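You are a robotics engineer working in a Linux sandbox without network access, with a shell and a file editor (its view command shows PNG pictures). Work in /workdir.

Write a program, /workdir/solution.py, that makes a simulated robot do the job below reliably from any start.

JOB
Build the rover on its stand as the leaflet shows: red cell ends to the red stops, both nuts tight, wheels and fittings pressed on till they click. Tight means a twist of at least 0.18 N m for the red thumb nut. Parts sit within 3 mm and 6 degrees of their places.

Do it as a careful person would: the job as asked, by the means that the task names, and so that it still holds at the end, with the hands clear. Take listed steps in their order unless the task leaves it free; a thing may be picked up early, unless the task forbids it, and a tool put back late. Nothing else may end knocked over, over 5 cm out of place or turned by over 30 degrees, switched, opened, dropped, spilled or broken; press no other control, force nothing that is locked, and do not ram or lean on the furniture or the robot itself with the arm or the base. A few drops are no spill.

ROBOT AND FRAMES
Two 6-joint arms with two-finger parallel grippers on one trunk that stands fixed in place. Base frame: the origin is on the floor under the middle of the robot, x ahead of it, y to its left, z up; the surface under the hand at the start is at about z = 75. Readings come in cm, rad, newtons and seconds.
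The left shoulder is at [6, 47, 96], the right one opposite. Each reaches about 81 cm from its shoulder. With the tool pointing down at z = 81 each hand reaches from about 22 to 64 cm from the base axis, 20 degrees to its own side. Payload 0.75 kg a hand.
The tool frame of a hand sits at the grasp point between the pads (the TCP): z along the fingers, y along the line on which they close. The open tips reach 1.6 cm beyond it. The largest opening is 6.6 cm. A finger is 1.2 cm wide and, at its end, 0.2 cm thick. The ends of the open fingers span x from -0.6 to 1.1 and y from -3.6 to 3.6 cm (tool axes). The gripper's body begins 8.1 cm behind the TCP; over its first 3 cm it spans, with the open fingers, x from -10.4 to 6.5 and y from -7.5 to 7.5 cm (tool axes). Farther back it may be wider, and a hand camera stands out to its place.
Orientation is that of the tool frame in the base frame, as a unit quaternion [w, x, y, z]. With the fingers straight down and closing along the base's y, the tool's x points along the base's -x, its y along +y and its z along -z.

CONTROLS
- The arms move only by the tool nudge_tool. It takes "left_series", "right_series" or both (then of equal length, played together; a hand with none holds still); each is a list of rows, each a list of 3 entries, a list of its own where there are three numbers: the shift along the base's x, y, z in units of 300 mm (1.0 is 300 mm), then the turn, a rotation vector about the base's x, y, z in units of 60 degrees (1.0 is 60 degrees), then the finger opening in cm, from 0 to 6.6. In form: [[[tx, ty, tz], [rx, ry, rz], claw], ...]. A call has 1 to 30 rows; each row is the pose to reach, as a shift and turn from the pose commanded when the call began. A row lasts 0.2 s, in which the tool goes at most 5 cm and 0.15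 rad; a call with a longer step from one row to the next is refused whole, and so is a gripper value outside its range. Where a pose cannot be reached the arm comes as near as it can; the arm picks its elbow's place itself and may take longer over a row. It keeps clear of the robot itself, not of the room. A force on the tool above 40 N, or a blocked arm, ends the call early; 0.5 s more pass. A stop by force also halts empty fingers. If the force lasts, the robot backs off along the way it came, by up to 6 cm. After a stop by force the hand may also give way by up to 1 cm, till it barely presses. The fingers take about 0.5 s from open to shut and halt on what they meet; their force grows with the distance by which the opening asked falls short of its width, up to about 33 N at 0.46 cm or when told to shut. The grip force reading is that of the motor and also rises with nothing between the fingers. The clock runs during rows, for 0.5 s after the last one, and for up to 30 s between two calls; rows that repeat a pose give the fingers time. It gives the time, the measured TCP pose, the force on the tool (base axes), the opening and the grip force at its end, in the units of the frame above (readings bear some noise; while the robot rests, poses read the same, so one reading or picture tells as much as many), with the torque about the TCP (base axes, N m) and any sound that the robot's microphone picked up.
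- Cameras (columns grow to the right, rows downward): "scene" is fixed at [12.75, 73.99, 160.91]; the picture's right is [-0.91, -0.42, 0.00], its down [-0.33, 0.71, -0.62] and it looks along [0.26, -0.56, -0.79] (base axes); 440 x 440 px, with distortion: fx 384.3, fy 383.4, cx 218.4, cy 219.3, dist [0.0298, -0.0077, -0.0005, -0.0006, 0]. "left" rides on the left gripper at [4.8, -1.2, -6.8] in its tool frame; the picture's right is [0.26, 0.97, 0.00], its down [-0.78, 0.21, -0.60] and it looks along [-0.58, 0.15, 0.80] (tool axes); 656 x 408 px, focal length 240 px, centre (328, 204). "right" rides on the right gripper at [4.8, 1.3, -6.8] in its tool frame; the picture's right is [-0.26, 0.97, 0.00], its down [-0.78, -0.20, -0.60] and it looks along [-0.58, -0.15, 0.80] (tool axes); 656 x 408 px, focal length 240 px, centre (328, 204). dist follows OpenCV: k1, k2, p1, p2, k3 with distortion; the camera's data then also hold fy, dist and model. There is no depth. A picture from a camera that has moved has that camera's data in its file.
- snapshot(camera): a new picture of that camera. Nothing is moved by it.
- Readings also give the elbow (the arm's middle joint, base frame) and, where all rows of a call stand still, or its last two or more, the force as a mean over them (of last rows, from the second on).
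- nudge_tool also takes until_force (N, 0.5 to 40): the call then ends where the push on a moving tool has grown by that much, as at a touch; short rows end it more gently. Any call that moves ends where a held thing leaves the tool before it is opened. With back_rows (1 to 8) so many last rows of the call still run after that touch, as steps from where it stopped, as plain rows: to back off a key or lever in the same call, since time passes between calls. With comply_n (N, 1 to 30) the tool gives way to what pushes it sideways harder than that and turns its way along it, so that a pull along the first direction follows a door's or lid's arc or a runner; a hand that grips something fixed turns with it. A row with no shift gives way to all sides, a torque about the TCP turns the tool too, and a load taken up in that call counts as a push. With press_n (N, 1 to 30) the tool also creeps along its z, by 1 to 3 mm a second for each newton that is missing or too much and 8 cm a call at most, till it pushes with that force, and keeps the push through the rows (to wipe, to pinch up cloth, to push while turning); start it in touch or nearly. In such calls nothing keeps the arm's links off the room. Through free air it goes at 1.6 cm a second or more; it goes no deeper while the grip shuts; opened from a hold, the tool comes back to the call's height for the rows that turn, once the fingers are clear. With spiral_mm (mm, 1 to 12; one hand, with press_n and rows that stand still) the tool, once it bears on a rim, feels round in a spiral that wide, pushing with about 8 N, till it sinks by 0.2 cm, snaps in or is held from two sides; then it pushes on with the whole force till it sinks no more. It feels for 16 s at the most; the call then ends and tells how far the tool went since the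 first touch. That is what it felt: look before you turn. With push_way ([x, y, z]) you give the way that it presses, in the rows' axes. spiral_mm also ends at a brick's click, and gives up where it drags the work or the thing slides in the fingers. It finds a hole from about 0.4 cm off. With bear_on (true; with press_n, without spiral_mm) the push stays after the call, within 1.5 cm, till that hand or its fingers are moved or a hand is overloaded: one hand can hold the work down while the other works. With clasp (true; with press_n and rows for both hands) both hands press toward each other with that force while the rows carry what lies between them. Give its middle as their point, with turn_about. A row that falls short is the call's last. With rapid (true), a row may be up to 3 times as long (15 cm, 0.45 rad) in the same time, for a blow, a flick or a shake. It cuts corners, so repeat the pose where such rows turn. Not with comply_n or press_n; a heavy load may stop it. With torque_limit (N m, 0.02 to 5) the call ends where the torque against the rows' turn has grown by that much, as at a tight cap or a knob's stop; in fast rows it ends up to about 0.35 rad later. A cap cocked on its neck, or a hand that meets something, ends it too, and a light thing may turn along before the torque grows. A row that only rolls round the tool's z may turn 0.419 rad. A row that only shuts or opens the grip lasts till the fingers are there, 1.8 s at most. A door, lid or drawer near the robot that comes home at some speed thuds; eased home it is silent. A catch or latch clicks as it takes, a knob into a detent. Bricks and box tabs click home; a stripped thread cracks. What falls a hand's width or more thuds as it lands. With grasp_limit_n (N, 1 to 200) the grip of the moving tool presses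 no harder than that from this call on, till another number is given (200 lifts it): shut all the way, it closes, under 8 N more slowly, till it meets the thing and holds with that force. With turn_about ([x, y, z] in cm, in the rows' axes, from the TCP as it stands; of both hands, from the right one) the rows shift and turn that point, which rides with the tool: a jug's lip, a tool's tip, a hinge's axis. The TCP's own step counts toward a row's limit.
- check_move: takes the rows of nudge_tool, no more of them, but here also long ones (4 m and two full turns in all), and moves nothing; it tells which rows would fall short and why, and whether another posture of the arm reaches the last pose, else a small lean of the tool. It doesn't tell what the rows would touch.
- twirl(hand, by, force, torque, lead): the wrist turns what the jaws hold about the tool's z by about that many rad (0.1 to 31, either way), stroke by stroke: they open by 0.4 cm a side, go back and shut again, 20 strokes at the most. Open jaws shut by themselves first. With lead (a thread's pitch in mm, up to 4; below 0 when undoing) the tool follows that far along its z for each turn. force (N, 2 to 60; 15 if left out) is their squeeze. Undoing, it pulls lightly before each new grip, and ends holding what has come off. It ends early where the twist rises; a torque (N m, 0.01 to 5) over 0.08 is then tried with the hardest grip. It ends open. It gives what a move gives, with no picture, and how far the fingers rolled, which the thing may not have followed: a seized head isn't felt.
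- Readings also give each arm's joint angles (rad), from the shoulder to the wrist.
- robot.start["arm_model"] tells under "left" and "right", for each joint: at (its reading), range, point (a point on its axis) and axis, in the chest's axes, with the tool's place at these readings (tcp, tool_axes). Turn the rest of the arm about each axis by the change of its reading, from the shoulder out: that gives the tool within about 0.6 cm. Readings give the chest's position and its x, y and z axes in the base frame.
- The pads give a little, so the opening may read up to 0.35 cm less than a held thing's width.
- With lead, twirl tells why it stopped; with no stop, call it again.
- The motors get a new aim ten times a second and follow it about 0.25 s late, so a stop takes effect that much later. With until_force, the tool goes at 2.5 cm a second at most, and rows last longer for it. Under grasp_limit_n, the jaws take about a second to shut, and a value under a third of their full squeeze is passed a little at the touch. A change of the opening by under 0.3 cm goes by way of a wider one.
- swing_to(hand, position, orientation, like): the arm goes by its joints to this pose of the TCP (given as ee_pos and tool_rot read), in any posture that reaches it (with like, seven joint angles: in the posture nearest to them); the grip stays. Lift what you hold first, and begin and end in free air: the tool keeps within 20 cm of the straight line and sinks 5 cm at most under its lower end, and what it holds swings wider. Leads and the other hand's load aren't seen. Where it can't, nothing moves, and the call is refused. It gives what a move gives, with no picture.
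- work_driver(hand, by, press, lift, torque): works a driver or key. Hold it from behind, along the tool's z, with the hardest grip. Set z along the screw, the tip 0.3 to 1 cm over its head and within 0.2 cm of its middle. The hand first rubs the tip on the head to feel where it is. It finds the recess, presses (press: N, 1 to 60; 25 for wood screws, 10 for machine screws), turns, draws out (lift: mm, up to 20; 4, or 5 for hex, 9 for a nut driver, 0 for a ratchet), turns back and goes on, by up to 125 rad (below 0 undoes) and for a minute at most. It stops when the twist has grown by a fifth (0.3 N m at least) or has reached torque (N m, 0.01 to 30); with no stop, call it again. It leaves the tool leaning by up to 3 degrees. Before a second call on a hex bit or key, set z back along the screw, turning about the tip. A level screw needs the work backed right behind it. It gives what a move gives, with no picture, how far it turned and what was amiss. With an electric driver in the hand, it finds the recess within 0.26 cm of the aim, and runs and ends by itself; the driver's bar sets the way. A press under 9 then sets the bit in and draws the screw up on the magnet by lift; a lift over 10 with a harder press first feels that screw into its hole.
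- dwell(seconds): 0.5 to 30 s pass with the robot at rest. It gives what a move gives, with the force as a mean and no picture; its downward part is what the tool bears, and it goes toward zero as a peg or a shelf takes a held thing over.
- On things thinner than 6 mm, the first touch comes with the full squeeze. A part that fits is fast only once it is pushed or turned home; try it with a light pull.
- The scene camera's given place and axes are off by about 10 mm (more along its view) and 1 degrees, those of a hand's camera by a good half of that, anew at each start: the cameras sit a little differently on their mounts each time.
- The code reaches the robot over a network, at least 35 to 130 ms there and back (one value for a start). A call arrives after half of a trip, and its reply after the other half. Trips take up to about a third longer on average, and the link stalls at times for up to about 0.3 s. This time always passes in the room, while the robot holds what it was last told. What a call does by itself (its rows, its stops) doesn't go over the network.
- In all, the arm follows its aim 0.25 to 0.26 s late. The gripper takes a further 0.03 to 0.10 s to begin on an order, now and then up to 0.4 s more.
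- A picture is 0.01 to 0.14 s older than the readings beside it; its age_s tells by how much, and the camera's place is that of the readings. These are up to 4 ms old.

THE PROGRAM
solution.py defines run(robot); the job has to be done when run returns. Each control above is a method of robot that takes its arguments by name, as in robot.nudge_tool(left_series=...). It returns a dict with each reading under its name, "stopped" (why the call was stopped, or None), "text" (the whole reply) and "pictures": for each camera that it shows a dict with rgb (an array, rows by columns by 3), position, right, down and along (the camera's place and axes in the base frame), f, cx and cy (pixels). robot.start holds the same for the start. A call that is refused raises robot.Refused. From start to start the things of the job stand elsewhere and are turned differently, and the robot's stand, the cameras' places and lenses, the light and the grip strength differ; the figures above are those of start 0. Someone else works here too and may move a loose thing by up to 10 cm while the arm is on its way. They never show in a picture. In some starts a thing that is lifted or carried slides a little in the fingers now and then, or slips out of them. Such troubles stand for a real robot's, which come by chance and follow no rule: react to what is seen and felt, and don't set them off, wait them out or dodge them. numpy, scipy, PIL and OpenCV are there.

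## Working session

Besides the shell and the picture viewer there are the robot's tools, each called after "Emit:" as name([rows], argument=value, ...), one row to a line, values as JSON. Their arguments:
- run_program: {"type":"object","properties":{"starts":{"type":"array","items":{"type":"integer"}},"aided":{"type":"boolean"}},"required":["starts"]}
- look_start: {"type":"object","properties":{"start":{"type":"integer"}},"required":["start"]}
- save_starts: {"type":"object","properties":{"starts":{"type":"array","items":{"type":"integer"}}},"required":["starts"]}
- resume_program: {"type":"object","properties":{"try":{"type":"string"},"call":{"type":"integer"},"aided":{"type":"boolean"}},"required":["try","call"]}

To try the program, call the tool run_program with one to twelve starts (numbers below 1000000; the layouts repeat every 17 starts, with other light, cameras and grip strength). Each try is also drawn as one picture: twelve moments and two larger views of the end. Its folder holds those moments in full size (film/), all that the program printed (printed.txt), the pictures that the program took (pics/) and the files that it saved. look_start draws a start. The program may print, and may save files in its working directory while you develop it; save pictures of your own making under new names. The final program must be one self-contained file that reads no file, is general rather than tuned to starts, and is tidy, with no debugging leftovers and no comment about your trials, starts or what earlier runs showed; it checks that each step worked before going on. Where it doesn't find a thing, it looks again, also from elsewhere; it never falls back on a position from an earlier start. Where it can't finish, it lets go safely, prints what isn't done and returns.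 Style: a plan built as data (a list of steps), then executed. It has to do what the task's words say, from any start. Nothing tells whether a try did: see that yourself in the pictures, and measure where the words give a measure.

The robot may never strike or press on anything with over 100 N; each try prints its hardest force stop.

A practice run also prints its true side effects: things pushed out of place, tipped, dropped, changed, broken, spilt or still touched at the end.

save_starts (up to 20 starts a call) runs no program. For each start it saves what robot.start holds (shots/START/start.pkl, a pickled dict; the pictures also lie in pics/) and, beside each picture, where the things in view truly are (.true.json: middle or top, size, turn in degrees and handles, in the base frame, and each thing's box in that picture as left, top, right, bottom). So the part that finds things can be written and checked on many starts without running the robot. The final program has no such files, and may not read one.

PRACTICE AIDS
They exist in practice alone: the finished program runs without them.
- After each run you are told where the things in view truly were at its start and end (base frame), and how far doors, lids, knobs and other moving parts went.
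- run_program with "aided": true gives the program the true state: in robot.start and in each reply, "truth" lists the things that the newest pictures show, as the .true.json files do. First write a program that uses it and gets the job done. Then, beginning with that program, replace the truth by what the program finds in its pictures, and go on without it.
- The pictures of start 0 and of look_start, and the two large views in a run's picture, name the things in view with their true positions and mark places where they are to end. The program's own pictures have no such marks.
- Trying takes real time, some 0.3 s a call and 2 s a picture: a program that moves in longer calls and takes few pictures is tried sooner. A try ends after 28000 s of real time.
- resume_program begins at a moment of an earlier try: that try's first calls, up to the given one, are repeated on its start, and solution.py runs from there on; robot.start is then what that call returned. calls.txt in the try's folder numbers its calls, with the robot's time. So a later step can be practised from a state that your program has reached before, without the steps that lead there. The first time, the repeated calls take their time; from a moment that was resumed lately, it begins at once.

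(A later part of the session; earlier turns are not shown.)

```bash
cd /workdir; cp -r src /tmp/src_037; grep -h -A0 TROUBLE runs/037_*/log.txt | cut -c1-220; for s in 85 89 90 93 95 96 97 98; do tail -1 runs/037_start$s/log.txt; done; awk -F'[][ ]' '$2>=14 && $2<=75' runs/037_start90/log.txt | cut -c1-230 | head -90
```

```text
[148 248s] TROUBLE fit the front right motor the left arm stopped: stopped in row 8 (left hand): the held thing left the tool; the commanded pose is now the measured one go < travel < approach < bring < mount
[149 249s] TROUBLE regroup the motor slipped out check_grip < regroup
--
[741 1155s] TROUBLE fit the sensor the right arm stopped: stopped in row 14 (right hand): the held thing left the tool; the commanded pose is now the measured one go < travel < set_down < fetch < bring < mount
[743 1156s] TROUBLE regroup the sensor slipped out check_grip < regroup
--
[755 1155s] TROUBLE fit the scanner the fingers don't close on the lidar alone take < fetch < bring < mount
--
[944 1441s] TROUBLE fit the rear right wheel the right arm stopped: stopped in row 3 (right hand): the held thing left the tool; the commanded pose is now the measured one go < travel < set_down < fetch < bring < mount
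[946 1442s] TROUBLE regroup the wheel slipped out check_grip < regroup
--
[27 88s] TROUBLE make room round the stand the stand has moved draw < arrange
--
[186 302s] TROUBLE fit the rear left motor a pose is out of reach postures < line < take < fetch < bring < mount
--
[1030 1564s] TROUBLE fit the rear left wheel no grip takes the wheel to its place route < fetch < bring < mount
--
[1038 1578s] TROUBLE fit the rear left wheel no grip takes the wheel to its place route < fetch < bring < mount
--
[1044 1590s] TROUBLE fit the rear left wheel no grip takes the wheel to its place route < fetch < bring < mount
--
[1050 1602s] TROUBLE fit the rear left wheel no grip takes the wheel to its place route < fetch < bring < mount
--
[1056 1613s] TROUBLE fit the rear left wheel no grip takes the wheel to its place route < fetch < bring < mount
--
[1062 1625s] TROUBLE fit the rear left wheel no grip takes the wheel to its place route < fetch < bring < mount
--
[163 258s] TROUBLE fit the rear right motor the left arm stopped: stopped in row 11 (left hand): the held thing left the tool; the commanded pose is now the measured one go < travel < approach < bring < mount
[164 259s] TROUBLE regroup the motor slipped out check_grip < regroup
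--
[473 719s] TROUBLE tighten the left nut the left arm stopped: stopped in row 2 (left hand): the held thing left the tool; the commanded pose is now the measured one roll < screw
--
[912 1381s] TROUBLE fit the rear left wheel a pose is out of reach postures < line < take < fetch < bring < mount
--
[348 467s] TROUBLE tighten the left nut a pose is out of reach postures < roll < screw
--
[471 637s] TROUBLE fit the bumper the bumper doesn't go in insert < mount
--
[501 666s] TROUBLE fit the bumper a pose is out of reach postures < bear < press_home < enter < insert < mount
--
[36 106s] TROUBLE fit the chassis the left arm stopped: stopped in row 5 (left hand): the held thing left the tool; the commanded pose is now the measured one go < travel < peek < approach < bring < mount
[37 107s] TROUBLE regroup the chassis slipped out check_grip < regroup
[1088 1648s] END real 3155s
[1014 1536s] END real 2965s
[1066 1637s] END real 3213s
[1023 1531s] END real 3108s
[883 1290s] END real 2539s
[791 1224s] END real 2507s
[1247 1860s] END real 3680s
[970 1461s] END real 2910s
[22 50s] things stand 4.7 [51.9 14.8 76.8]; chassis 4.2 [52.7 56.2 77.5]; deck 3.8 [51.  37.4 77.7]; nut 6.4 [38.9 23.2 75.7]; bumper 4.4 [32.2 58.7 76.2]; board 4.1 [32.4 12.  76. ]; motor 3.5 [49.1 -9.2 76.7]; motor 4.5 [49.3  0
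[22 50s] STATE make room round the stand rss 200 MB
[22 50s]   rehearse sensor g6.5 h0.0; wheel g3.7 h-0.7
[22 50s] burden 7.6 [51.89 14.79] 13
[22 50s]   rehearse sensor g6.0 h0.0; wheel g5.5 h0.0
[22 50s] burden 8.9 [51.89 14.79] -167
[22 50s]   rehearse nut g0.9 h10.0; sensor g6.3 h0.0; board g0.0 h1.2
[22 50s] burden 6.5 [48.62 17.09] -7
[22 50s]   rehearse nut g0.9 h10.0; sensor g6.0 h0.0; board g0.2 h1.6
[22 50s] burden 6.1 [48.62 17.09] 173
[22 50s]   rehearse nut g0.9 h10.0; sensor g6.3 h0.0; board g0.0 h1.8
[22 50s] burden 6.7 [47.91 15.14] -7
[22 50s]   rehearse nut g0.9 h10.0; sensor g6.0 h0.0; board g0.2 h2.2
[22 50s] burden 6.4 [47.91 15.14] 173
[22 50s]   rehearse sensor g6.3 h0.0
[22 50s] burden 5.0 [50.21 18.42] -7
[22 50s]   rehearse nut g0.9 h10.0; sensor g6.0 h0.0
[22 50s] burden 5.9 [50.21 18.42] 173
[22 50s]   rehearse sensor g6.3 h0.0
[22 50s] route stand [51.89 14.79 76.8 ] left grip 5 lean 8 relay None
[25 87s]   see stand True q1.14 sh0.87 n308 d [-0.15  0.07 -0.04] [-0.2  0.4  0. ]
[27 88s]   see stand False q0.03 sh0.82 n247 d [0. 0. 0.] [0. 0. 0.]
[27 88s]   see board True q1.13 sh1.00 n152 d [-0.01  0.02 -0.06] [-0.4  0.2 -0.2]
[27 88s]   see nut True q0.99 sh1.00 n83 d [-0.    0.   -0.01] [ 0.1  0.  -0.7]
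[27 88s]   see wheel True q1.21 sh0.45 n117 d [ 0.05 -0.05 -0.11] [-1.1  4.8 -0.3]
[27 88s]   see motor True q1.11 sh1.00 n116 d [-0.04  0.01 -0.04] [ 1.4 -0.2 -0.7]
[27 88s] relocate stand True [54.07 16.05 76.79]
[27 88s] TROUBLE make room round the stand the stand has moved draw < arrange
[29 90s]   jaws left (6.58,) gap 6.58
[33 97s]   see stand False q0.01 sh0.99 n236 d [0. 0. 0.] [0. 0. 0.]
[33 97s]   see deck True q1.03 sh0.36 n201 d [-0.04  0.09 -0.04] [-0.1 -0.1  0.1]
[33 97s]   see motor True q1.17 sh1.00 n83 d [-0.08  0.01  0.03] [ 0.7  1.3 -0.1]
[33 97s]   see wheel True q1.21 sh0.84 n62 d [ 0.02  0.01 -0.02] [-0.1  0.   0. ]
[33 97s] relocate stand True [60.25 19.   76.8 ]
[33 97s]   rehearse nut g3.0 h0.0; sensor g6.1 h0.0; wheel ginf h0.0
[33 97s] burden 17.5 [60.25 19.  ] -169
[33 97s]   rehearse motor g3.3 h-0.7; bumper g7.0 h0.0; nut g3.0 h0.0; sensor g7.9 h0.0; wheel ginf h-0.7
[33 97s] burden 25.0 [60.25 19.  ] 11
[33 97s]   rehearse nut g0.9 h10.0; sensor g6.3 h0.0; board g0.0 h1.1
[33 97s] burden 6.1 [48.62 17.09] -7
[33 97s]   rehearse nut g0.9 h10.0; sensor g6.0 h0.0; board g0.2 h1.5; wheel g0.0 h1.6
[33 97s] burden 6.5 [48.62 17.09] 173
[33 97s]   rehearse nut g0.9 h10.0; sensor g6.3 h0.0; board g0.0 h1.7; wheel g0.0 h1.6
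[33 97s] burden 7.0 [47.91 15.14] -7
[33 97s]   rehearse nut g0.9 h10.0; nut g0.9 h10.0; sensor g6.0 h0.0; board g0.2 h2.2; wheel g0.0 h1.6
[33 97s] burden 7.6 [47.91 15.14] 173
[33 97s]   rehearse sensor g6.3 h0.0
[33 97s] burden 5.0 [50.21 18.42] -7
[33 97s]   rehearse nut g0.9 h10.0; sensor g6.0 h0.0
[33 97s] burden 5.5 [50.21 18.42] 173
[33 97s]   rehearse sensor g6.3 h0.0
[33 97s] route stand [60.25 19.   76.8 ] left grip 2 lean 8 relay None
[35 132s]   see stand True q1.18 sh0.90 n306 d [-0.22  0.01 -0.05] [-0.1  0.3  0. ]
[37 133s]   see stand True q1.14 sh0.89 n265 d [-0.   -0.01 -0.02] [-0.1  0.  -0. ]
[38 135s]   settled [-0.1   0.03  0.01] [0.1 0.2 0. ] F [-4.5  1.8  0.9]
[50 147s]   settled [-0.04  0.15 -0.19] [0.  0.  0.1] F [-6.   1.9  7.4]
[51 148s]   jaws left (0,) gap 5.16
[52 148s]   see stand True q1.10 sh0.76 n275 d [ 0.01  0.01 -0.04] [-0.1  0.1 -0. ]
[53 150s]   bore [-0.6  -0.41 -0.04] [-0.1  0.8  0.6] F [ 6.9 -1.8 -0.6] gap 5.16
[54 150s]   see stand True q1.13 sh0.76 n271 d [-0.   -0.    0.01] [-0.1 -0.9  0.6]
[55 152s]   bore [-0.86 -0.7  -0.06] [-0.1  1.2  0.6] F [13.3 -5.2  0.2] gap 5.16
[56 152s]   see stand True q1.11 sh0.77 n275 d [ 0.01 -0.01  0.01] [ 0.  -0.6  0.6]
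[57 154s]   bore [-1.01 -1.03 -0.03] [-0.4  1.1  0.3] F [12.1 -3.5  1.2] gap 5.16
[58 154s]   see stand True q1.14 sh0.75 n276 d [0.01 0.   0.01] [ 0.1 -0.   0.5]
[59 156s]   bore [-1.16 -1.35 -0.04] [-0.4  1.2 -0.2] F [11.3 -2.  -0.3] gap 5.16
[60 156s]   see stand True q1.16 sh0.76 n281 d [0.02 0.   0.01] [-0.2  0.   0.5]
[61 159s]   bore [-1.36 -1.61 -0.06] [-0.5  1.2 -0.3] F [11.9 -0.5  1.1] gap 5.14
[62 159s]   see stand True q1.14 sh0.76 n282 d [0.01 0.   0.  ] [-0.1 -0.   0.4]
[63 161s]   bore [-1.51 -1.82 -0.06] [-0.5  1.3 -0.7] F [ 9.4 -1.  -0.5] gap 5.14
[64 161s]   see stand True q1.14 sh0.76 n282 d [0.01 0.   0.  ] [-0.  -0.1  0.3]
[65 164s]   bore [-1.54 -2.02 -0.05] [-0.6  1.2 -1.3] F [ 8.2 -0.3  0.2] gap 5.14
[66 164s]   see stand True q1.13 sh0.76 n283 d [ 0.01 -0.    0.01] [-0.2  0.   0.4]
[67 167s]   bore [-1.74 -2.22 -0.07] [-0.5  1.5 -1.3] F [12.1 -0.7  0.4] gap 5.14
[68 167s]   see stand True q1.13 sh0.75 n282 d [0.02 0.   0.  ] [ 0.1 -0.2  0.5]
[69 170s]   bore [-1.83 -2.41 -0.05] [-0.7  1.5 -1.5] F [12.3  0.4  1.1] gap 5.14
[70 170s]   see stand True q1.11 sh0.76 n285 d [ 0.01 -0.    0.  ] [-0.  -0.1  0.3]
[71 174s]   bore [-1.62 -2.45 -0.06] [-0.7  0.8 -2.1] F [8.2 1.7 0.3] gap 5.14
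[72 174s]   see stand True q1.08 sh0.76 n285 d [0.03 0.   0.  ] [-0.4  0.5  0.1]
[73 177s]   bore [-1.9  -2.58 -0.06] [-1.   1.2 -1.7] F [ 9.5  2.1 -0.4] gap 5.12
[74 177s]   see stand True q1.10 sh0.75 n287 d [ 0.01 -0.    0.  ] [-0.  -0.5  0.2]
```

```bash
cd /workdir; awk -F'[][ ]' '$2>=75 && $2<=100' runs/037_start90/log.txt | cut -c1-200 | head -40; awk -F'[][ ]' '$2>=930 && $2<=1038' runs/037_start90/log.txt | grep -E 'STATE|route|TROUBLE|SEATED|rehearse' | cut -c1-200; awk -F'[][ ]' '$2>=180 && $2<=200' runs/037_start90/log.txt | cut -c1-200 | head -30
```

```text
[76 179s]   jaws left (6.25,) gap 6.23
[77 180s] drawn [-4.62 -1.9  -0.04 -0.    0.01  2.38] [2.93 5.53 0.04] 23
[79 185s]   see stand True q0.96 sh1.00 n235 d [-0.07  0.08  0.01] [-0.3  1.1  0.2]
[79 185s] STATE fit the chassis rss 200 MB
[79 185s] route chassis [52.62 56.28 77.44] left grip 1 lean 0 relay None
[81 188s]   see chassis True q1.27 sh0.90 n957 d [-0.1  -0.07 -0.07] [-0.3  0.  -0. ]
[83 189s]   see chassis True q1.26 sh0.83 n933 d [-0.02  0.   -0.03] [-0.1 -0.  -0. ]
[84 191s]   settled [-0.01 -0.09 -0.04] [ 0.   0.2 -0.4] F [0.7 0.5 1.1]
[85 192s]   settled [-0.06 -0.   -0.01] [-0.3  0.1  0.2] F [ 1.  -0.5  2.7]
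[86 193s]   jaws left (0,) gap 3.28
[89 198s]   see stand True q0.81 sh0.59 n88 d [-0.12  0.01 -0.04] [-0.1 -0.2  0.1]
[89 198s]   see chassis True q1.12 sh0.54 n565 d [ 0.02  0.08 -0.02] [-0.1  0.1  0. ]
[91 201s]   see chassis True q1.06 sh0.54 n577 d [0.01 0.   0.  ] [-0.  0. -0.]
[93 202s]   see chassis True q1.10 sh0.53 n575 d [ 0.  0. -0.] [ 0.  0. -0.]
[95 203s]   see chassis True q1.11 sh0.54 n562 d [ 0. -0.  0.] [0. 0. 0.]
[98 206s]   settled [ 0.08 -0.01  0.07] [-0.  -0.2 -0.1] F [-1.3  0.  -2.9]
[98 206s]   misfit 1.08 0.08 0.2 off seat [ 0.06 -0.05  1.08] [-0.1 -0.2  0.1]
[99 207s]   bore [ 0.08 -0.09 -0.09] [-0.1 -0.1 -0. ] F [-0.3  0.8 -0.7] gap 3.28
[100 207s]   see chassis True q1.10 sh0.54 n574 d [-0.  0.  0.] [-0.  0. -0.]
[100 207s]   misfit 0.66 0.09 0.3 off seat [-0.05 -0.07  0.66] [-0.3  0.1  0. ]
[931 1414s] SEATED scanner True off seat [-0.07 -0.02  0.05] [-0.3  0.1 -0. ]
[931 1414s] STATE fit the front left wheel rss 202 MB
[931 1414s] route wheel [61.76  1.14 78.47] left grip 8 lean 46 relay [49.38  3.17 78.38]
[947 1440s] route wheel [49.36  1.39 78.61] left grip 5 lean 21 relay None
[984 1490s] SEATED front left wheel True off seat [-0.07 -0.27  0.01] [ 1.6 -0.  -0. ]
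[984 1490s] STATE fit the front right wheel rss 202 MB
[984 1490s] route wheel [61.71 -5.6  78.46] right grip 6 lean 41 relay [49.38  3.17 78.38]
[1000 1521s] route wheel [49.54  1.49 78.6 ] left grip 1 lean 28 relay None
[1030 1564s] SEATED front right wheel True off seat [-0.13 -0.15  0.15] [ 0.5 -0.  -0. ]
[1030 1564s] STATE fit the rear left wheel rss 202 MB
[1030 1564s] TROUBLE fit the rear left wheel no grip takes the wheel to its place route < fetch < bring < mount
[1038 1578s] TROUBLE fit the rear left wheel no grip takes the wheel to its place route < fetch < bring < mount
[180 290s]   see chassis True q1.04 sh0.58 n281 d [ 0.01  0.05 -0.01] [ 0.1  0.1 -0. ]
[180 290s]   see motor True q1.01 sh0.92 n97 d [0.01 0.1  0.19] [-0.3 -0.8  0.1]
[180 290s]   misfit -0.15 0.08 0.8 off seat [ 0.08 -0.01 -0.14] [-0.7 -0.   0.2]
[180 290s] SEATED front right motor True off seat [ 0.08 -0.01 -0.14] [-0.7 -0.   0.2]
[180 290s] STATE fit the rear left motor rss 200 MB
[180 290s] route motor [49.06 -9.12 76.75] left grip 4 lean 37 relay None
[183 300s]   see motor True q1.12 sh1.00 n109 d [0.11 0.24 0.09] [-2.9  1.7  2.7]
[185 301s]   see motor True q1.19 sh1.00 n108 d [-0.    0.09  0.01] [-0.2  0.4  0.3]
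[186 302s]   settled [0.   0.06 0.04] [0.2 0.1 0.3] F [-4.1  5.6  2.2]
[186 302s] TROUBLE fit the rear left motor a pose is out of reach postures < line < take < fetch < bring < mount
[188 304s]   jaws left (3.41,) gap 3.41
[192 309s]   see chassis True q1.13 sh0.97 n936 d [-0.03 -0.03  0.01] [ 0.1  0.1 -0.2]
[192 309s] route motor [49.16 -9.14 76.66] left grip 8 lean 40 relay None
[194 313s]   see motor True q1.22 sh1.00 n100 d [0.06 0.1  0.03] [-1.2  0.2  0.8]
[196 315s]   see motor True q1.23 sh1.00 n133 d [ 0.02  0.04 -0.01] [-0.2  0.1  0.2]
[197 316s]   settled [-0.01 -0.04 -0.1 ] [0.  0.1 0.1] F [-4.1  4.7  1. ]
```

View /workdir/runs/037_start90/film.png

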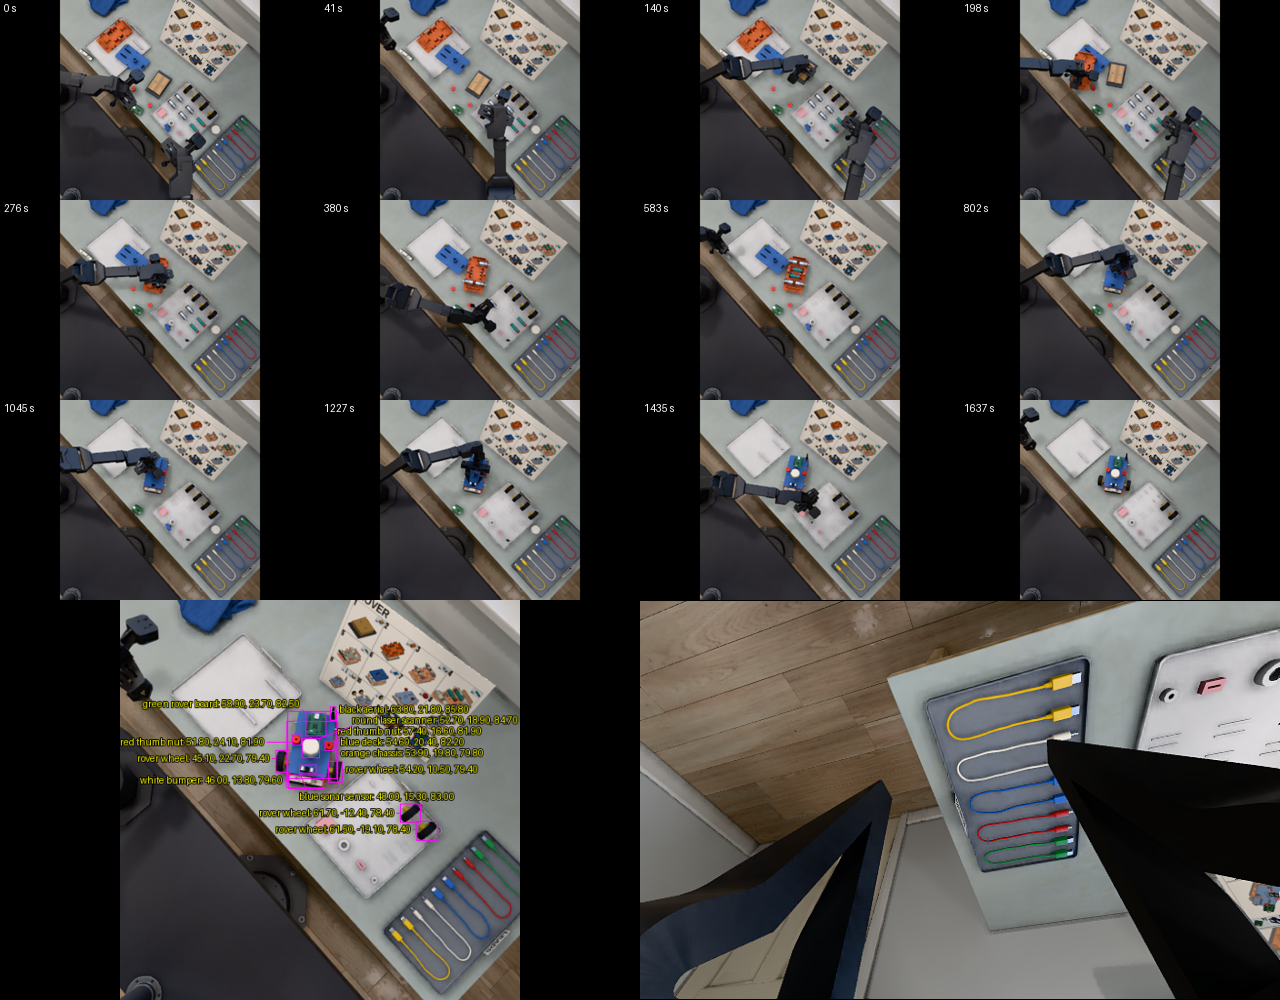

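```bash
cd /workdir; awk -F'[][ ]' '$2>=336 && $2<=356' runs/037_start95/log.txt | cut -c1-170; echo; awk -F'[][ ]' '$2>=462 && $2<=490' runs/037_start93/log.txt | cut -c1-170; echo; grep -n -E 'antenna' runs/037_start98/log.txt | tail -14 | cut -c1-170; tail -32 runs/037_start98/log.txt | cut -c1-170
```

```text
[336 447s]   bore [-0.05 -0.08 -0.09] [-0.1  0.3  0.4] F [-6.4  3.5 11.6] gap 2.47
[337 447s]   see deck True q1.34 sh0.65 n379 d [ 0.03 -0.02  0.  ] [-0. -0.  0.]
[337 447s]   see nut True q0.74 sh1.00 n112 d [-0.03 -0.02  0.  ] [ 1.  -0.9  0.4]
[337 447s]   misfit 0.50 0.08 1.6 off seat [0.02 0.05 0.5 ] [ 1.2 -1.1 -0. ]
[338 448s]   bore [-0.06 -0.03 -0.39] [0.  0.4 0.2] F [-8.   2.8 14.2] gap 2.48
[339 448s]   see deck True q1.34 sh0.66 n382 d [ 0.02 -0.04 -0.01] [-0. -0. -0.]
[339 448s]   see nut True q0.70 sh1.00 n115 d [-0.06 -0.01 -0.07] [ 1.2 -0.7  0.2]
[339 448s]   misfit 0.40 0.06 1.6 off seat [0.01 0.04 0.4 ] [ 0.9 -1.3 -0. ]
[340 452s]   rubbed 0.11 [0.13 0.02 0.06] [-0.2  0.1  0.6] F [-7.5  2.2 11.7] gap 2.53
[341 452s]   see deck True q1.35 sh0.66 n376 d [-0.02  0.01 -0.01] [-0. -0.  0.]
[341 452s]   see nut True q0.74 sh1.00 n119 d [-0.02 -0.01 -0.07] [ 1.  -0.8  0.5]
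[341 452s]   misfit 0.39 0.07 1.7 off seat [-0.01  0.05  0.39] [ 1.3 -1.   0. ]
[341 452s] enter True
[341 452s] STATE tighten the left nut rss 199 MB
[342 454s]   roll -46 twist 0.07 [ 0.08  0.08 -0.1 ]
[343 456s]   roll -46 twist 0.10 [ 0.11  0.06 -0.14]
[344 459s]   roll -46 twist 0.08 [ 0.12  0.03 -0.17]
[345 461s]   roll -46 twist 0.07 [ 0.12 -0.01 -0.18]
[346 463s]   roll -46 twist 0.06 [ 0.06 -0.04 -0.22]
[347 465s]   roll -46 twist 0.09 [-0.04 -0.02 -0.19]
[348 467s]   roll -46 twist 0.09 [-0.01  0.04 -0.17]
[348 467s] TROUBLE tighten the left nut a pose is out of reach postures < roll < screw
[350 469s]   jaws left (3.75,) gap 3.7
[354 476s]   see deck True q1.20 sh0.98 n327 d [-0.04  0.05 -0.06] [-0.2  0.1  0.3]

[462 708s]   roll -46 twist 0.26 [ 0.1  -0.11 -0.13]
[463 709s]   roll -6 twist 0.23 [ 0.   -0.18 -0.11]
[464 710s]   roll -6 twist 0.18 [-0.13 -0.21 -0.11]
[465 711s]   roll -6 twist 0.25 [-0.27 -0.22 -0.11]
[466 712s]   roll -6 twist 0.24 [-0.38 -0.24 -0.13]
[467 713s]   roll -6 twist 0.34 [-0.41 -0.2  -0.12]
[468 714s]   roll -6 twist 0.21 [-0.54 -0.13 -0.12]
[469 715s]   roll -6 twist 0.26 [-0.65 -0.05 -0.14]
[470 716s]   roll -6 twist 0.29 [-0.73  0.   -0.13]
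[471 717s]   roll -6 twist 0.06 [-0.85  0.13 -0.11]
[472 718s]   roll -6 twist 0.15 [-0.96  0.23 -0.12]
[473 719s]    ! nudge_tool stopped in row 2 (left hand): the held thing left the tool; the commanded pose is now the measured one ['stopped in row 2 (left hand): the held
[473 719s] TROUBLE tighten the left nut the left arm stopped: stopped in row 2 (left hand): the held thing left the tool; the commanded pose is now the measured one roll 
[475 721s]   jaws left (3.75,) gap 3.71
[479 726s]   see deck True q0.91 sh1.00 n403 d [-0.19 -0.15  0.02] [ 0.1 -0.1  1.4]
[482 734s]   see deck True q1.10 sh0.77 n405 d [0.15 0.07 0.01] [-0.3  0.   2.2]
[482 734s]   see nut None q0.55 sh1.00 n96 d [0. 0. 0.] [0. 0. 0.]
[483 736s]   misfit 0.03 0.01 0.1 off seat [ 0.01 -0.01  0.03] [ 0.1 -0.  -0. ]
[484 737s]   roll -0 twist 0.00 [-0.08 -0.12 -0.13]
[485 738s]   settled [ 0.05  0.03 -0.04] [0.2 0.  0.4] F [ 1.1 -0.6 -1.5]
[486 739s]   jaws left (0,) gap 2.41
[487 741s]   roll -46 twist 0.16 [ 0.04  0.05 -0.11]
[488 743s]   roll -46 twist 0.22 [-0.02  0.5   0.02]
[489 744s]   roll -6 twist 0.24 [0.05 0.46 0.07]
[490 745s]   roll -6 twist 0.34 [0.04 0.57 0.12]

2:[22 53s] things deck 3.4 [49.  53.9 77.9]; board 4.7 [48.3 18.9 76. ]; nut 1.9 [58.9 40.3 75.7]; chassis 1.8 [45.7 67.3 77.6]; nut 4.0 [33.7 37.1 75.8]; bumper 2.5 [31.
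749:[721 1126s] STATE fit the antenna rss 239 MB
750:[721 1126s] route antenna [ 35.86 -11.36  79.72] left grip 6 lean 30 relay None
751:[724 1137s]   see antenna True q0.87 sh1.00 n45 d [ 0.26 -0.24  0.12] [ 1.7  1.9 -4. ]
752:[726 1138s]   see antenna True q0.77 sh1.00 n49 d [ 0.09 -0.03  0.08] [-1.5  0.3  2. ]
757:[735 1151s]   see antenna True q0.51 sh1.00 n40 d [0.38 0.27 0.34] [ 1.6  1.6 -7.6]
759:[737 1153s]   see antenna True q1.20 sh0.94 n54 d [-0.03 -0.19 -0.45] [-1.4 -1.7  5.4]
761:[739 1154s]   see antenna True q1.21 sh1.00 n59 d [-0.06 -0.07 -0.04] [ 0.7 -0.5 -0.3]
766:[742 1157s]   see antenna True q1.24 sh1.00 n57 d [-0.04 -0.03 -0.02] [ 0.3 -0.4 -0.1]
776:[748 1163s]   see antenna True q0.97 sh1.00 n58 d [-0.05 -0.04 -0.13] [-0.5 -0.1  0.5]
778:[748 1163s] SEATED antenna True off seat [0.   0.09 0.05] [-0.6  0.1  0. ]
1062:[968 1457s]   see antenna False q0.00 sh0.54 n0 d [0. 0. 0.] [0. 0. 0.]
[962 1449s]   bore [ 0.06  0.39 -0.03] [0.4 0.3 0.7] F [ 4.  -5.2 -3.4] gap 5.82
[963 1450s]   jaws left (6.6,) gap 6.61
[963 1450s] press_home True
[963 1450s] enter True
[964 1451s]   jaws left (6.6,) gap 6.61
[966 1452s]   see deck True q1.03 sh0.56 n373 d [-0.08  0.03  0.02] [-0.1  0.2  1.1]
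[966 1452s]   see wheel True q0.94 sh1.00 n120 d [ 0.06 -0.03 -0.03] [-2.5 -0.1 -0.1]
[966 1452s]   misfit -0.00 0.17 0.8 off seat [-0.09 -0.17 -0.  ] [ 0.5 -0.6  0. ]
[966 1452s] SEATED rear right wheel True off seat [-0.09 -0.17 -0.  ] [ 0.5 -0.6  0. ]
[966 1452s] STATE look the rover over rss 239 MB
[968 1457s]   see deck True q1.17 sh0.94 n615 d [ 0.03 -0.05  0.04] [ 0.2  0.1 -0.1]
[968 1457s]   see nut True q0.52 sh1.00 n85 d [ 0.01 -0.01  0.  ] [ 0.  -0.1  0.1]
[968 1457s]   misfit -0.00 0.02 0.1 off seat [-0.01 -0.01 -0.  ] [-0.  -0.1  0. ]
[968 1457s]   see nut True q0.51 sh1.00 n83 d [-0.02 -0.   -0.01] [-0.  -0.2 -0. ]
[968 1457s]   misfit 0.01 0.02 0.1 off seat [ 0.01 -0.02  0.01] [-0.  -0.1  0. ]
[968 1457s]   see sensor True q1.07 sh0.94 n51 d [-0.02  0.02  0.04] [ 0.1 -0.5  0.3]
[968 1457s]   misfit -0.02 0.11 0.7 off seat [ 0.09 -0.01 -0.02] [-0.  -0.5 -0.5]
[968 1457s]   see board True q0.96 sh0.99 n244 d [-0.01 -0.01  0.01] [ 0.5 -0.5 -0. ]
[968 1457s]   misfit -0.01 0.01 1.0 off seat [-0.    0.02 -0.01] [-1. -0.  0.]
[968 1457s]   see antenna False q0.00 sh0.54 n0 d [0. 0. 0.] [0. 0. 0.]
[968 1457s]   misfit 0.01 0.03 0.5 off seat [0.   0.07 0.01] [-0.5  0.   0. ]
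[968 1457s]   see lidar True q1.21 sh1.00 n113 d [ 0.05 -0.04 -0.08] [0.4 0.4 0.5]
[968 1457s]   misfit 0.08 0.07 0.8 off seat [-0.06  0.03  0.08] [-0.8  0.3  0. ]
[968 1457s]   see wheel True q1.11 sh0.72 n45 d [-0.   -0.04 -0.04] [-0.7 -0.3  0.8]
[968 1457s]   misfit -0.00 0.07 1.2 off seat [-0.08  0.01 -0.  ] [ 0.9 -0.8  0. ]
[968 1457s]   see wheel True q1.03 sh0.95 n56 d [ 0.02 -0.04 -0.01] [ 0.3  0.2 -0.2]
[968 1457s]   misfit 0.10 0.07 0.6 off seat [-0.02 -0.09  0.1 ] [ 0.5 -0.3  0. ]
[968 1457s]   see wheel True q1.17 sh0.63 n66 d [-0.01  0.1  -0.01] [ 0.5  0.1 -0.1]
[968 1457s]   misfit 0.14 0.05 0.7 off seat [ 0.01 -0.05  0.14] [0.1 0.7 0. ]
[968 1457s]   see wheel True q1.14 sh0.97 n90 d [ 0.01 -0.01 -0.02] [-0.4 -0.9  0.1]
[968 1457s]   misfit -0.00 0.07 0.3 off seat [-0.01 -0.08 -0.  ] [ 0.2 -0.2 -0. ]
[970 1461s] END real 2910s
```

```bash
cd /workdir; awk -F'[][ ]' '$2>=385 && $2<=530' runs/037_start97/log.txt | grep -v 'see ' | cut -c1-150 | head -120
```

```text
[385 531s]   settled [-0.03  0.02 -0.06] [-0.1 -0.  -0. ] F [ 3.7 -0.9 -0.6]
[385 531s]   misfit 1.41 0.03 0.1 off seat [ 0.03 -0.01  1.41] [0.1 0.1 0. ]
[386 532s]   bore [ 0.01  0.05 -0.16] [0.  0.1 0.1] F [ 0.8 -0.4  1.4] gap 3.07
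[387 532s]   misfit 1.03 0.15 0.2 off seat [-0.04 -0.14  1.03] [0.1 0.1 0.2]
[388 533s]   bore [-0.1  -0.09 -0.22] [ 0.   0.1 -0.2] F [ 0.3 -0.3  1.6] gap 3.07
[389 533s]   misfit 0.74 0.02 0.4 off seat [ 0.   -0.01  0.74] [-0.2 -0.3  0.2]
[390 535s]   bore [-0.13 -0.06 -0.26] [ 0.2  0.3 -0.1] F [-3.6  2.9  0.6] gap 3.07
[391 535s]   misfit 0.47 0.05 0.5 off seat [ 0.04 -0.01  0.47] [-0.3 -0.3  0.1]
[392 536s]   bore [-0.13 -0.05 -0.35] [ 0.3  0.3 -0.1] F [-3.1  2.5  1.9] gap 3.07
[393 536s]   misfit 0.28 0.04 0.4 off seat [0.03 0.   0.28] [-0.1 -0.3  0.1]
[394 537s]   bore [-0.14 -0.05 -0.33] [ 0.   0.3 -0.1] F [-3.   2.8  3. ] gap 3.07
[395 538s]   bore [-0.16 -0.04 -0.44] [-0.   0.5 -0. ] F [-1.9  2.6  5.8] gap 3.07
[396 540s]   bore [-0.15 -0.04 -0.56] [-0.1  0.4 -0. ] F [-6.1  4.3  5.9] gap 3.07
[397 541s]   bore [-0.17 -0.04 -0.66] [-0.   0.5 -0.1] F [-5.7  6.3  9.5] gap 3.07
[398 542s]   bore [-0.17 -0.04 -0.79] [ 0.   0.4 -0.1] F [-4.4  2.5  8. ] gap 3.07
[399 544s]   bore [-0.19 -0.03 -0.88] [-0.   0.6 -0.1] F [-7.8  4.6 11.7] gap 3.07
[400 546s]   bore [-0.19 -0.03 -1.02] [-0.1  0.7 -0. ] F [-7.4  5.9  9.1] gap 3.07
[401 547s]   bore [-0.2  -0.02 -1.13] [-0.   0.6  0. ] F [-9.2  6.  10.8] gap 3.07
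[402 549s]   bore [-0.22 -0.03 -1.22] [ 0.1  0.6 -0. ] F [-9.3  5.5 11.5] gap 3.07
[403 551s]   bore [-0.23 -0.02 -1.32] [ 0.1  0.8 -0. ] F [-12.5   8.3  14.4] gap 3.07
[404 552s]   bore [-0.29  0.01 -1.38] [ 0.   0.7 -0.1] F [-14.4   9.2  13.3] gap 3.07
[405 554s]   bore [-0.32  0.02 -1.47] [ 0.1  0.8 -0.1] F [-10.8   7.8  14.8] gap 3.07
[406 556s]   bore [-0.31  0.03 -1.55] [ 0.3  0.9 -0.2] F [-12.1   8.3  15. ] gap 3.07
[406 556s] press_home False
[406 556s] enter False
[406 556s]   misfit 0.01 0.34 1.0 off seat [0.31 0.07 0.01] [ 0.1 -0.9  0.2]
[412 561s]   settled [-0.04 -0.04  0.01] [0.1 0.1 0.1] F [ 3.9 -3.5 -2.3]
[412 561s]   misfit 1.34 0.06 0.1 off seat [0.02 0.05 1.34] [-0.  -0.1 -0.1]
[413 563s]   bore [-0.11  0.13 -0.51] [ 0.5  0.4 -0.4] F [-1.5 -0.1  0. ] gap 3.07
[414 563s]   misfit 1.32 0.22 0.8 off seat [ 0.04 -0.2   1.32] [-0.5 -0.5  0.4]
[415 566s]   rubbed 0.11 [ 0.13 -0.06  0.28] [-0.3 -0.3 -0.1] F [0.5 1.2 1.3] gap 3.07
[416 566s]   misfit 1.04 0.21 0.7 off seat [-0.2  -0.01  1.04] [-0.6  0.4 -0.1]
[417 568s]   bore [-0.04  0.28 -0.61] [ 0.3  0.5 -0.1] F [0.3 0.6 1.7] gap 3.07
[418 568s]   misfit 1.12 0.29 1.0 off seat [-0.   -0.3   1.13] [ 0.2 -0.9  0.2]
[419 571s]   rubbed 0.11 [0.16 0.18 0.07] [-0.2  0.   0.2] F [0.3 0.9 1.3] gap 3.07
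[420 571s]   misfit 1.02 0.23 0.1 off seat [-0.22 -0.09  1.02] [-0.1 -0.1  0. ]
[421 575s]   rubbed 0.22 [0.17 0.   0.19] [-0.1 -0.1 -0.1] F [-1.4  1.5  3. ] gap 3.07
[422 575s]   misfit 0.83 0.14 0.3 off seat [-0.14  0.03  0.83] [-0.2 -0.1  0.2]
[423 576s]   bore [-0.16 -0.05 -0.55] [ 0.1  0.3 -0.4] F [-3.3  3.6  1.7] gap 3.07
[424 576s]   misfit 0.87 0.04 0.6 off seat [-0.03  0.04  0.88] [ 0.1 -0.4  0.5]
[425 580s]   rubbed 0.11 [ 0.06 -0.16  0.19] [-0.4 -0.  -0.1] F [-0.5  1.1  1.2] gap 3.07
[426 580s]   misfit 0.69 0.12 0.9 off seat [-0.14  0.03  0.69] [ 0.1 -0.9  0.2]
[427 581s]   bore [-0.11 -0.1  -0.34] [ 0.   0.5 -0.3] F [-4.   2.8  0.8] gap 3.07
[428 581s]   misfit 0.51 0.09 0.7 off seat [-0.1   0.03  0.51] [-0.  -0.6  0.3]
[429 583s]   bore [-0.14 -0.1  -0.49] [-0.   0.4 -0.4] F [-2.7  2.1  0.6] gap 3.07
[430 583s]   misfit 0.49 0.08 0.5 off seat [-0.08  0.03  0.5 ] [ 0.1 -0.3  0.4]
[431 586s]   rubbed 0.11 [-0.01 -0.14  0.18] [-0.1 -0.1 -0.3] F [0.2 1.6 2.7] gap 3.07
[432 586s]   misfit 0.25 0.09 0.9 off seat [-0.07  0.04  0.25] [0.7 0.1 0.5]
[433 588s]   bore [-0.11  0.04 -0.3 ] [-0.3  0.2  0.1] F [-0.8  0.4  6.2] gap 3.07
[434 589s]   bore [-0.11  0.04 -0.43] [-0.3  0.2  0.1] F [-3.4  1.3  6. ] gap 3.07
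[435 590s]   bore [-0.12  0.05 -0.55] [-0.3  0.2  0.1] F [-1.3  0.4  6.9] gap 3.07
[436 592s]   bore [-0.15  0.05 -0.68] [-0.1  0.2  0. ] F [-1.7  0.4  5.2] gap 3.07
[437 593s]   bore [-0.17  0.07 -0.81] [-0.   0.4  0.2] F [-3.3  2.6  7.4] gap 3.07
[438 594s]   bore [-0.17  0.07 -0.92] [-0.   0.7  0.2] F [-3.9  2.2  9.4] gap 3.07
[439 596s]   bore [-0.18  0.06 -1.04] [-0.1  0.9  0.1] F [-5.6  2.4 10.1] gap 3.07
[440 598s]   bore [-0.16  0.06 -1.15] [0.  0.6 0.3] F [-10.5   5.6  10.2] gap 3.07
[441 600s]   bore [-0.16  0.07 -1.26] [-0.1  0.8  0.1] F [-6.7  4.9 11.7] gap 3.07
[442 601s]   bore [-0.2   0.06 -1.33] [-0.2  0.9  0.2] F [-9.8  7.5 12.2] gap 3.08
[443 603s]   bore [-0.23  0.08 -1.42] [0.2 1.3 0.3] F [-7.8  4.2 13.5] gap 3.07
[444 605s]   bore [-0.23  0.05 -1.51] [0.  0.9 0.3] F [-12.5   7.7  13.2] gap 3.07
[445 607s]   bore [-0.31  0.09 -1.58] [-0.   1.   0.4] F [-12.6   8.1  13.5] gap 3.07
[445 607s] press_home False
[445 607s] enter False
[445 607s]   misfit 0.03 0.30 1.1 off seat [0.26 0.08 0.04] [ 0.3 -1.  -0.4]
[450 611s]   settled [ 0.03 -0.06 -0.01] [-0.1 -0.2  0. ] F [ 1.2 -0.8  0.4]
[450 611s]   misfit 1.36 0.06 0.3 off seat [-0.04  0.04  1.36] [ 0.   0.3 -0. ]
[451 612s]   bore [ 0.05 -0.16 -0.13] [-0.2 -0.1 -0.2] F [-0.4  0.3  1.4] gap 3.07
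[452 612s]   misfit 1.03 0.20 1.0 off seat [-0.21  0.05  1.03] [-0.9 -0.2 -0. ]
[453 613s]   bore [-0.05 -0.05 -0.12] [-0.1  0.2  0. ] F [-2.3  2.7  1.1] gap 3.07
[454 613s]   misfit 0.64 0.02 0.3 off seat [-0.02 -0.02  0.64] [ 0.2 -0.1  0.1]
[455 615s]   bore [-0.09  0.01 -0.19] [-0.2  0.2  0. ] F [-1.9  1.5  2.2] gap 3.07
[456 615s]   misfit 0.34 0.05 0.5 off seat [-0.   -0.05  0.35] [ 0.  -0.5  0. ]
[457 616s]   bore [-0.1  -0.01 -0.43] [-0.   0.2 -0.2] F [-5.4  2.5  3.3] gap 3.07
[458 617s]   bore [-0.14 -0.01 -0.51] [-0.1  0.7  0.2] F [-2.1  2.8  9.8] gap 3.07
[459 619s]   bore [-0.14 -0.01 -0.63] [-0.1  0.5  0.1] F [-6.   5.4  7. ] gap 3.07
[460 620s]   bore [-0.14 -0.02 -0.74] [-0.2  0.3 -0. ] F [-8.   4.9  7.9] gap 3.07
[461 622s]   bore [-0.14 -0.02 -0.85] [-0.2  0.4  0. ] F [-5.4  4.1  9.2] gap 3.07
[462 623s]   bore [-0.15 -0.02 -0.96] [-0.3  0.6 -0. ] F [-5.4  4.3 10.3] gap 3.07
[463 625s]   bore [-0.16 -0.03 -1.06] [-0.1  0.9 -0.2] F [-7.8  4.3 13. ] gap 3.07
[464 626s]   bore [-0.17 -0.02 -1.15] [ 0.   0.6 -0.1] F [-15.7   8.8  13. ] gap 3.07
[465 628s]   bore [-0.18 -0.03 -1.25] [-0.1  0.7 -0.1] F [-10.4   7.9  12.8] gap 3.07
[466 630s]   bore [-0.18 -0.02 -1.36] [-0.2  0.7 -0.1] F [-11.2   6.3  12.3] gap 3.07
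[467 632s]   bore [-0.29  0.01 -1.41] [-0.2  0.9 -0.2] F [-10.7   6.3  12.1] gap 3.07
[468 634s]   bore [-0.29  0.04 -1.49] [0.  0.9 0.1] F [-10.5   5.5  13.8] gap 3.07
[469 636s]   bore [-0.33  0.04 -1.54] [-0.1  1.1 -0.1] F [-11.8   7.1  13.9] gap 3.07
[469 636s] press_home False
[469 636s] enter False
[469 636s]   misfit -0.01 0.37 1.1 off seat [ 0.33  0.07 -0.  ] [ 0.4 -1.   0.1]
[471 637s] TROUBLE fit the bumper the bumper doesn't go in insert < mount
[485 650s]   settled [-0.   -0.03 -0.05] [-0.1  0.   0. ] F [ 2.  -1.6 -0.3]
[485 650s]   misfit 1.40 0.03 0.1 off seat [-0.01  0.02  1.4 ] [ 0.1  0.  -0. ]
[486 651s]   bore [-0.01  0.   -0.23] [-0.2  0.2  0.1] F [-0.6 -0.1  1.1] gap 3.07
[487 651s]   misfit 1.06 0.05 0.3 off seat [ 0.02 -0.05  1.06] [ 0.1 -0.2  0.2]
[488 653s]   bore [-0.12  0.06 -0.37] [-0.1  0.4  0.1] F [ 0.1 -0.9  1.3] gap 3.07
[489 653s]   misfit 0.92 0.10 0.8 off seat [ 0.05 -0.09  0.92] [ 0.6 -0.5  0.2]
[490 654s]   bore [-0.16  0.02 -0.34] [-0.1  0.5 -0.1] F [-1.1  1.1  1.1] gap 3.07
[491 654s]   misfit 0.67 0.08 0.5 off seat [ 0.06 -0.04  0.68] [-0.3 -0.4  0.1]
[492 655s]   bore [-0.19 -0.03 -0.37] [ 0.3  0.1 -0. ] F [-2.5  1.4  2.1] gap 3.07
[493 655s]   misfit 0.47 0.07 0.4 off seat [ 0.07 -0.01  0.48] [-0.3 -0.2  0.1]
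[494 657s]   bore [-0.24  0.01 -0.51] [ 0.1  0.5 -0. ] F [-2.5  1.9  3.4] gap 3.07
[495 657s]   misfit 0.44 0.15 2.5 off seat [ 0.14 -0.07  0.45] [ 2.2 -0.6  1. ]
[496 660s]   rubbed 0.11 [ 0.04 -0.19  0.02] [-0.3 -0.2 -0.3] F [0.8 0.2 4.2] gap 3.07
[497 660s]   misfit 0.36 0.08 2.1 off seat [-0.01  0.05  0.37] [ 1.5 -1.   1.1]
[498 662s]   bore [-0.04 -0.01 -0.47] [-0.   0.4 -0.2] F [-3.   1.6  2.1] gap 3.07
[499 663s]   bore [-0.05  0.02 -0.56] [ 0.   0.3 -0.2] F [-5.5  2.4  4.8] gap 3.07
[500 664s]   bore [-0.06  0.02 -0.68] [ 0.   0.3 -0.1] F [-6.9  2.6  5.9] gap 3.07
[501 666s]   bore [-0.06  0.03 -0.8 ] [ 0.   0.4 -0.1] F [-7.9  2.9  6.9] gap 3.07
[501 666s] TROUBLE fit the bumper a pose is out of reach postures < bear < press_home < enter < insert < mount
[507 678s]   settled [0.15 0.15 0.13] [ 0.3 -0.1  0.3] F [-2.2  0.5  0.6]
[508 680s]   bore [ 0.06  0.06 -0.42] [ 0.4 -0.8  0.3] F [-3.5 -0.7 11.3] gap 3.07
[509 682s]   jaws left (4.36,) gap 4.37
[513 688s] route bumper [33.04 51.88 76.75] left grip 9 lean 29 relay None
[518 694s]   settled [0.01 0.01 0.06] [0.2 0.  0.5] F [1.2 0.2 1.1]
[519 695s]   settled [-0.05  0.02 -0.11] [0.2 0.3 0.5] F [ 0.9 -0.2  1.5]
[520 697s]   jaws left (0,) gap 3.11
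[530 711s]   settled [ 0.02 -0.02  0.02] [-0.2 -0.2  0. ] F [ 4.1 -3.3 -2.1]
[530 711s]   misfit 1.33 0.03 0.2 off seat [-0.02  0.01  1.33] [ 0.1  0.2 -0. ]
```

```bash
cd /workdir; awk -F'[][ ]' '$2>=530 && $2<=580' runs/037_start97/log.txt | grep -v 'see ' | cut -c1-170 | head -44; awk -F'[][ ]' '$2>=360 && $2<=385' runs/037_start97/log.txt | grep -E 'route|STATE'; for s in 85 89 90 93 95 96 98; do echo $s; awk '/STATE fit the bumper/,/STATE fit the deck/' runs/037_start$s/log.txt | grep -E 'route|snap|press_home|SEATED' | cut -c1-150;  awk '/STATE fit the bumper/,/STATE fit the deck/' runs/037_start$s/log.txt | grep -A1 'snap' | grep bore| cut -c1-150; done
```

```text
[530 711s]   settled [ 0.02 -0.02  0.02] [-0.2 -0.2  0. ] F [ 4.1 -3.3 -2.1]
[530 711s]   misfit 1.33 0.03 0.2 off seat [-0.02  0.01  1.33] [ 0.1  0.2 -0. ]
[531 712s]   bore [ 0.04 -0.07 -0.14] [-0.1  0.3  0.1] F [-0.9  0.9  1. ] gap 3.11
[532 712s]   misfit 0.93 0.08 0.4 off seat [-0.08 -0.02  0.93] [-0.  -0.4  0. ]
[533 714s]   bore [-0.04 -0.07 -0.17] [0.3 0.1 0. ] F [-4.4  3.2  0.8] gap 3.11
[534 714s]   misfit 0.55 0.07 0.4 off seat [-0.05 -0.04  0.55] [-0.3 -0.1  0.2]
[535 715s]   bore [-0.07 -0.05 -0.23] [ 0.1 -0.1 -0. ] F [-3.7  3.1  0.7] gap 3.11
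[536 715s]   misfit 0.26 0.03 0.3 off seat [-0.02 -0.02  0.26] [-0.3  0.2  0.1]
[537 716s]    ! nudge_tool None ['heard: snap']
[537 716s]   bore [-0.11 -0.05 -0.14] [0.2 0.3 0.1] F [-1.2  1.5  4. ] gap 3.11
[538 718s]   bore [-0.05  0.03 -0.38] [ 0.1  0.2 -0.1] F [-3.4  2.5  3.6] gap 3.11
[539 719s]   jaws left (4.36,) gap 4.36
[539 719s] press_home True
[539 719s] enter True
[540 720s]   jaws left (4.36,) gap 4.36
[542 721s]   misfit 0.13 0.05 1.2 off seat [0.08 0.03 0.13] [-0.1  1.2  0.3]
[542 721s] SEATED bumper True off seat [0.08 0.03 0.13] [-0.1  1.2  0.3]
[542 721s] STATE fit the deck rss 200 MB
[542 721s] route deck [49.95 36.41 77.68] left grip 24 lean 15 relay None
[549 736s]   settled [-0.09 -0.01 -0.06] [-0.  -0.  -0.1] F [ 0.3 -0.9  1.9]
[550 738s]   settled [-0.02  0.03 -0.06] [-0.1  0.  -0.2] F [ 1.  -0.3  1.6]
[551 739s]   jaws left (0,) gap 2.48
[562 754s]   settled [ 0.05 -0.01  0.15] [-0.2 -0.1  0.1] F [ 2.7 -2.4 -1.9]
[562 754s]   misfit 1.10 0.05 0.2 off seat [-0.05 -0.01  1.1 ] [ 0.1  0.2 -0.1]
[563 755s]   bore [ 0.11 -0.06  0.05] [-0.1 -0.   0.2] F [-1.8  2.  -0.5] gap 2.48
[564 755s]   misfit 0.57 0.14 0.3 off seat [-0.13  0.03  0.57] [-0.1  0.2 -0.2]
[565 756s]   bore [ 0.   -0.01 -0.16] [ 0.   0.  -0.1] F [-2.8  2.3  1. ] gap 2.48
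[566 756s]   misfit 0.21 0.07 0.3 off seat [-0.05  0.05  0.21] [-0.3 -0.   0.1]
[567 758s]   bore [ 0.   -0.02 -0.25] [ 0.2 -0.1 -0.1] F [-7.8  3.1  3.1] gap 2.48
[568 758s]   misfit 0.10 0.02 0.2 off seat [-0.01  0.02  0.1 ] [-0.2 -0.   0. ]
[568 758s] enter True
[570 760s]   jaws left (3.76,) gap 3.72
[572 761s]   misfit 0.11 0.02 0.2 off seat [-0.01  0.02  0.11] [-0.2  0.1  0.1]
[572 761s] SEATED deck True off seat [-0.01  0.02  0.11] [-0.2  0.1  0.1]
[572 761s] STATE fit the left nut rss 200 MB
[572 761s] route nut [27.4  25.47 75.78] left grip 0 lean 1 relay None
[579 770s]   settled [-0.1   0.07 -0.02] [0.1 0.2 0. ] F [ 0.9 -0.9 -1.9]
85
[393 551s] route bumper [32.88 56.22 76.32] left grip 5 lean 13 relay None
[419 590s]    ! nudge_tool None ['heard: snap']
[421 592s] press_home True
[424 595s] SEATED bumper True off seat [ 0.08 -0.07  0.04] [ 0.1  2.4 -0.3]
[419 590s]   bore [-0.03  0.15 -0.21] [0.4 0.2 0.3] F [ 1.3 -0.7  3.2] gap 3.09
89
[313 441s] route bumper [37.4  56.83 76.76] left grip 1 lean 1 relay None
[337 474s]    ! nudge_tool None ['heard: snap']
[339 476s] press_home True
[342 479s] SEATED bumper True off seat [ 0.01 -0.01 -0.07] [-0.4  1.  -0.1]
[337 474s]   bore [-0.02 -0.02 -0.15] [-0.3 -0.3  0.1] F [-3.2  0.6  7.1] gap 3.06
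90
[407 567s] route bumper [32.02 58.56 76.19] left grip 0 lean 1 relay None
[434 603s]    ! nudge_tool None ['heard: snap']
[438 608s]    ! nudge_tool None ['heard: snap']
[440 612s] press_home True
[443 614s] SEATED bumper True off seat [-0.01  0.09  0.01] [-0.3 -0.6  0.2]
[434 603s]   bore [-0.02 -0.04 -0.1 ] [0.1 0.  0.1] F [-1.3  0.6  4.1] gap 3.1
93
[288 417s] route bumper [31.44 63.76 76.74] left grip 1 lean 5 relay None
[290 426s] route bumper [41.07 64.41 76.83] left grip 1 lean 1 relay None
[316 454s]    ! nudge_tool None ['heard: snap']
[318 456s] press_home True
[321 459s] SEATED bumper True off seat [ 0.07  0.02 -0.03] [-0.   1.3  0.1]
[316 454s]   bore [-0.04  0.08 -0.14] [0.1 0.1 0.1] F [-1.6  0.   4. ] gap 3.08
95
[264 357s] route bumper [26.99 63.26 76.41] left grip 0 lean 3 relay None
[286 389s]    ! nudge_tool None ['heard: snap']
[288 392s] press_home True
[291 394s] SEATED bumper True off seat [ 0.03 -0.01 -0.  ] [-0.2 -1.1 -0.2]
[286 389s]   bore [-0.05 -0.02 -0.08] [ 0.1 -0.1  0.1] F [-2.6  0.1  4.8] gap 3.08
96
[234 342s] route bumper [25.3  63.73 76.28] left grip 0 lean 2 relay None
[262 383s]    ! nudge_tool None ['heard: snap']
[264 385s] press_home True
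[267 388s] SEATED bumper True off seat [ 0.03  0.04 -0.05] [ 0.1  0.6 -0.2]
[262 383s]   bore [-0.07 -0.01 -0.21] [ 0.1  0.1 -0. ] F [-0.4 -0.1  3.5] gap 3.09
98
[293 420s] route bumper [31.45 64.82 76.71] left grip 5 lean 12 relay None
[320 460s]    ! nudge_tool None ['heard: snap']
[322 462s] press_home True
[325 464s] SEATED bumper True off seat [ 0.05  0.04 -0.03] [-0.   2.3  0.1]
[320 460s]   bore [-0.04 -0.07 -0.17] [-0.1  0.  -0. ] F [-1.   1.6  4.6] gap 3.1
```

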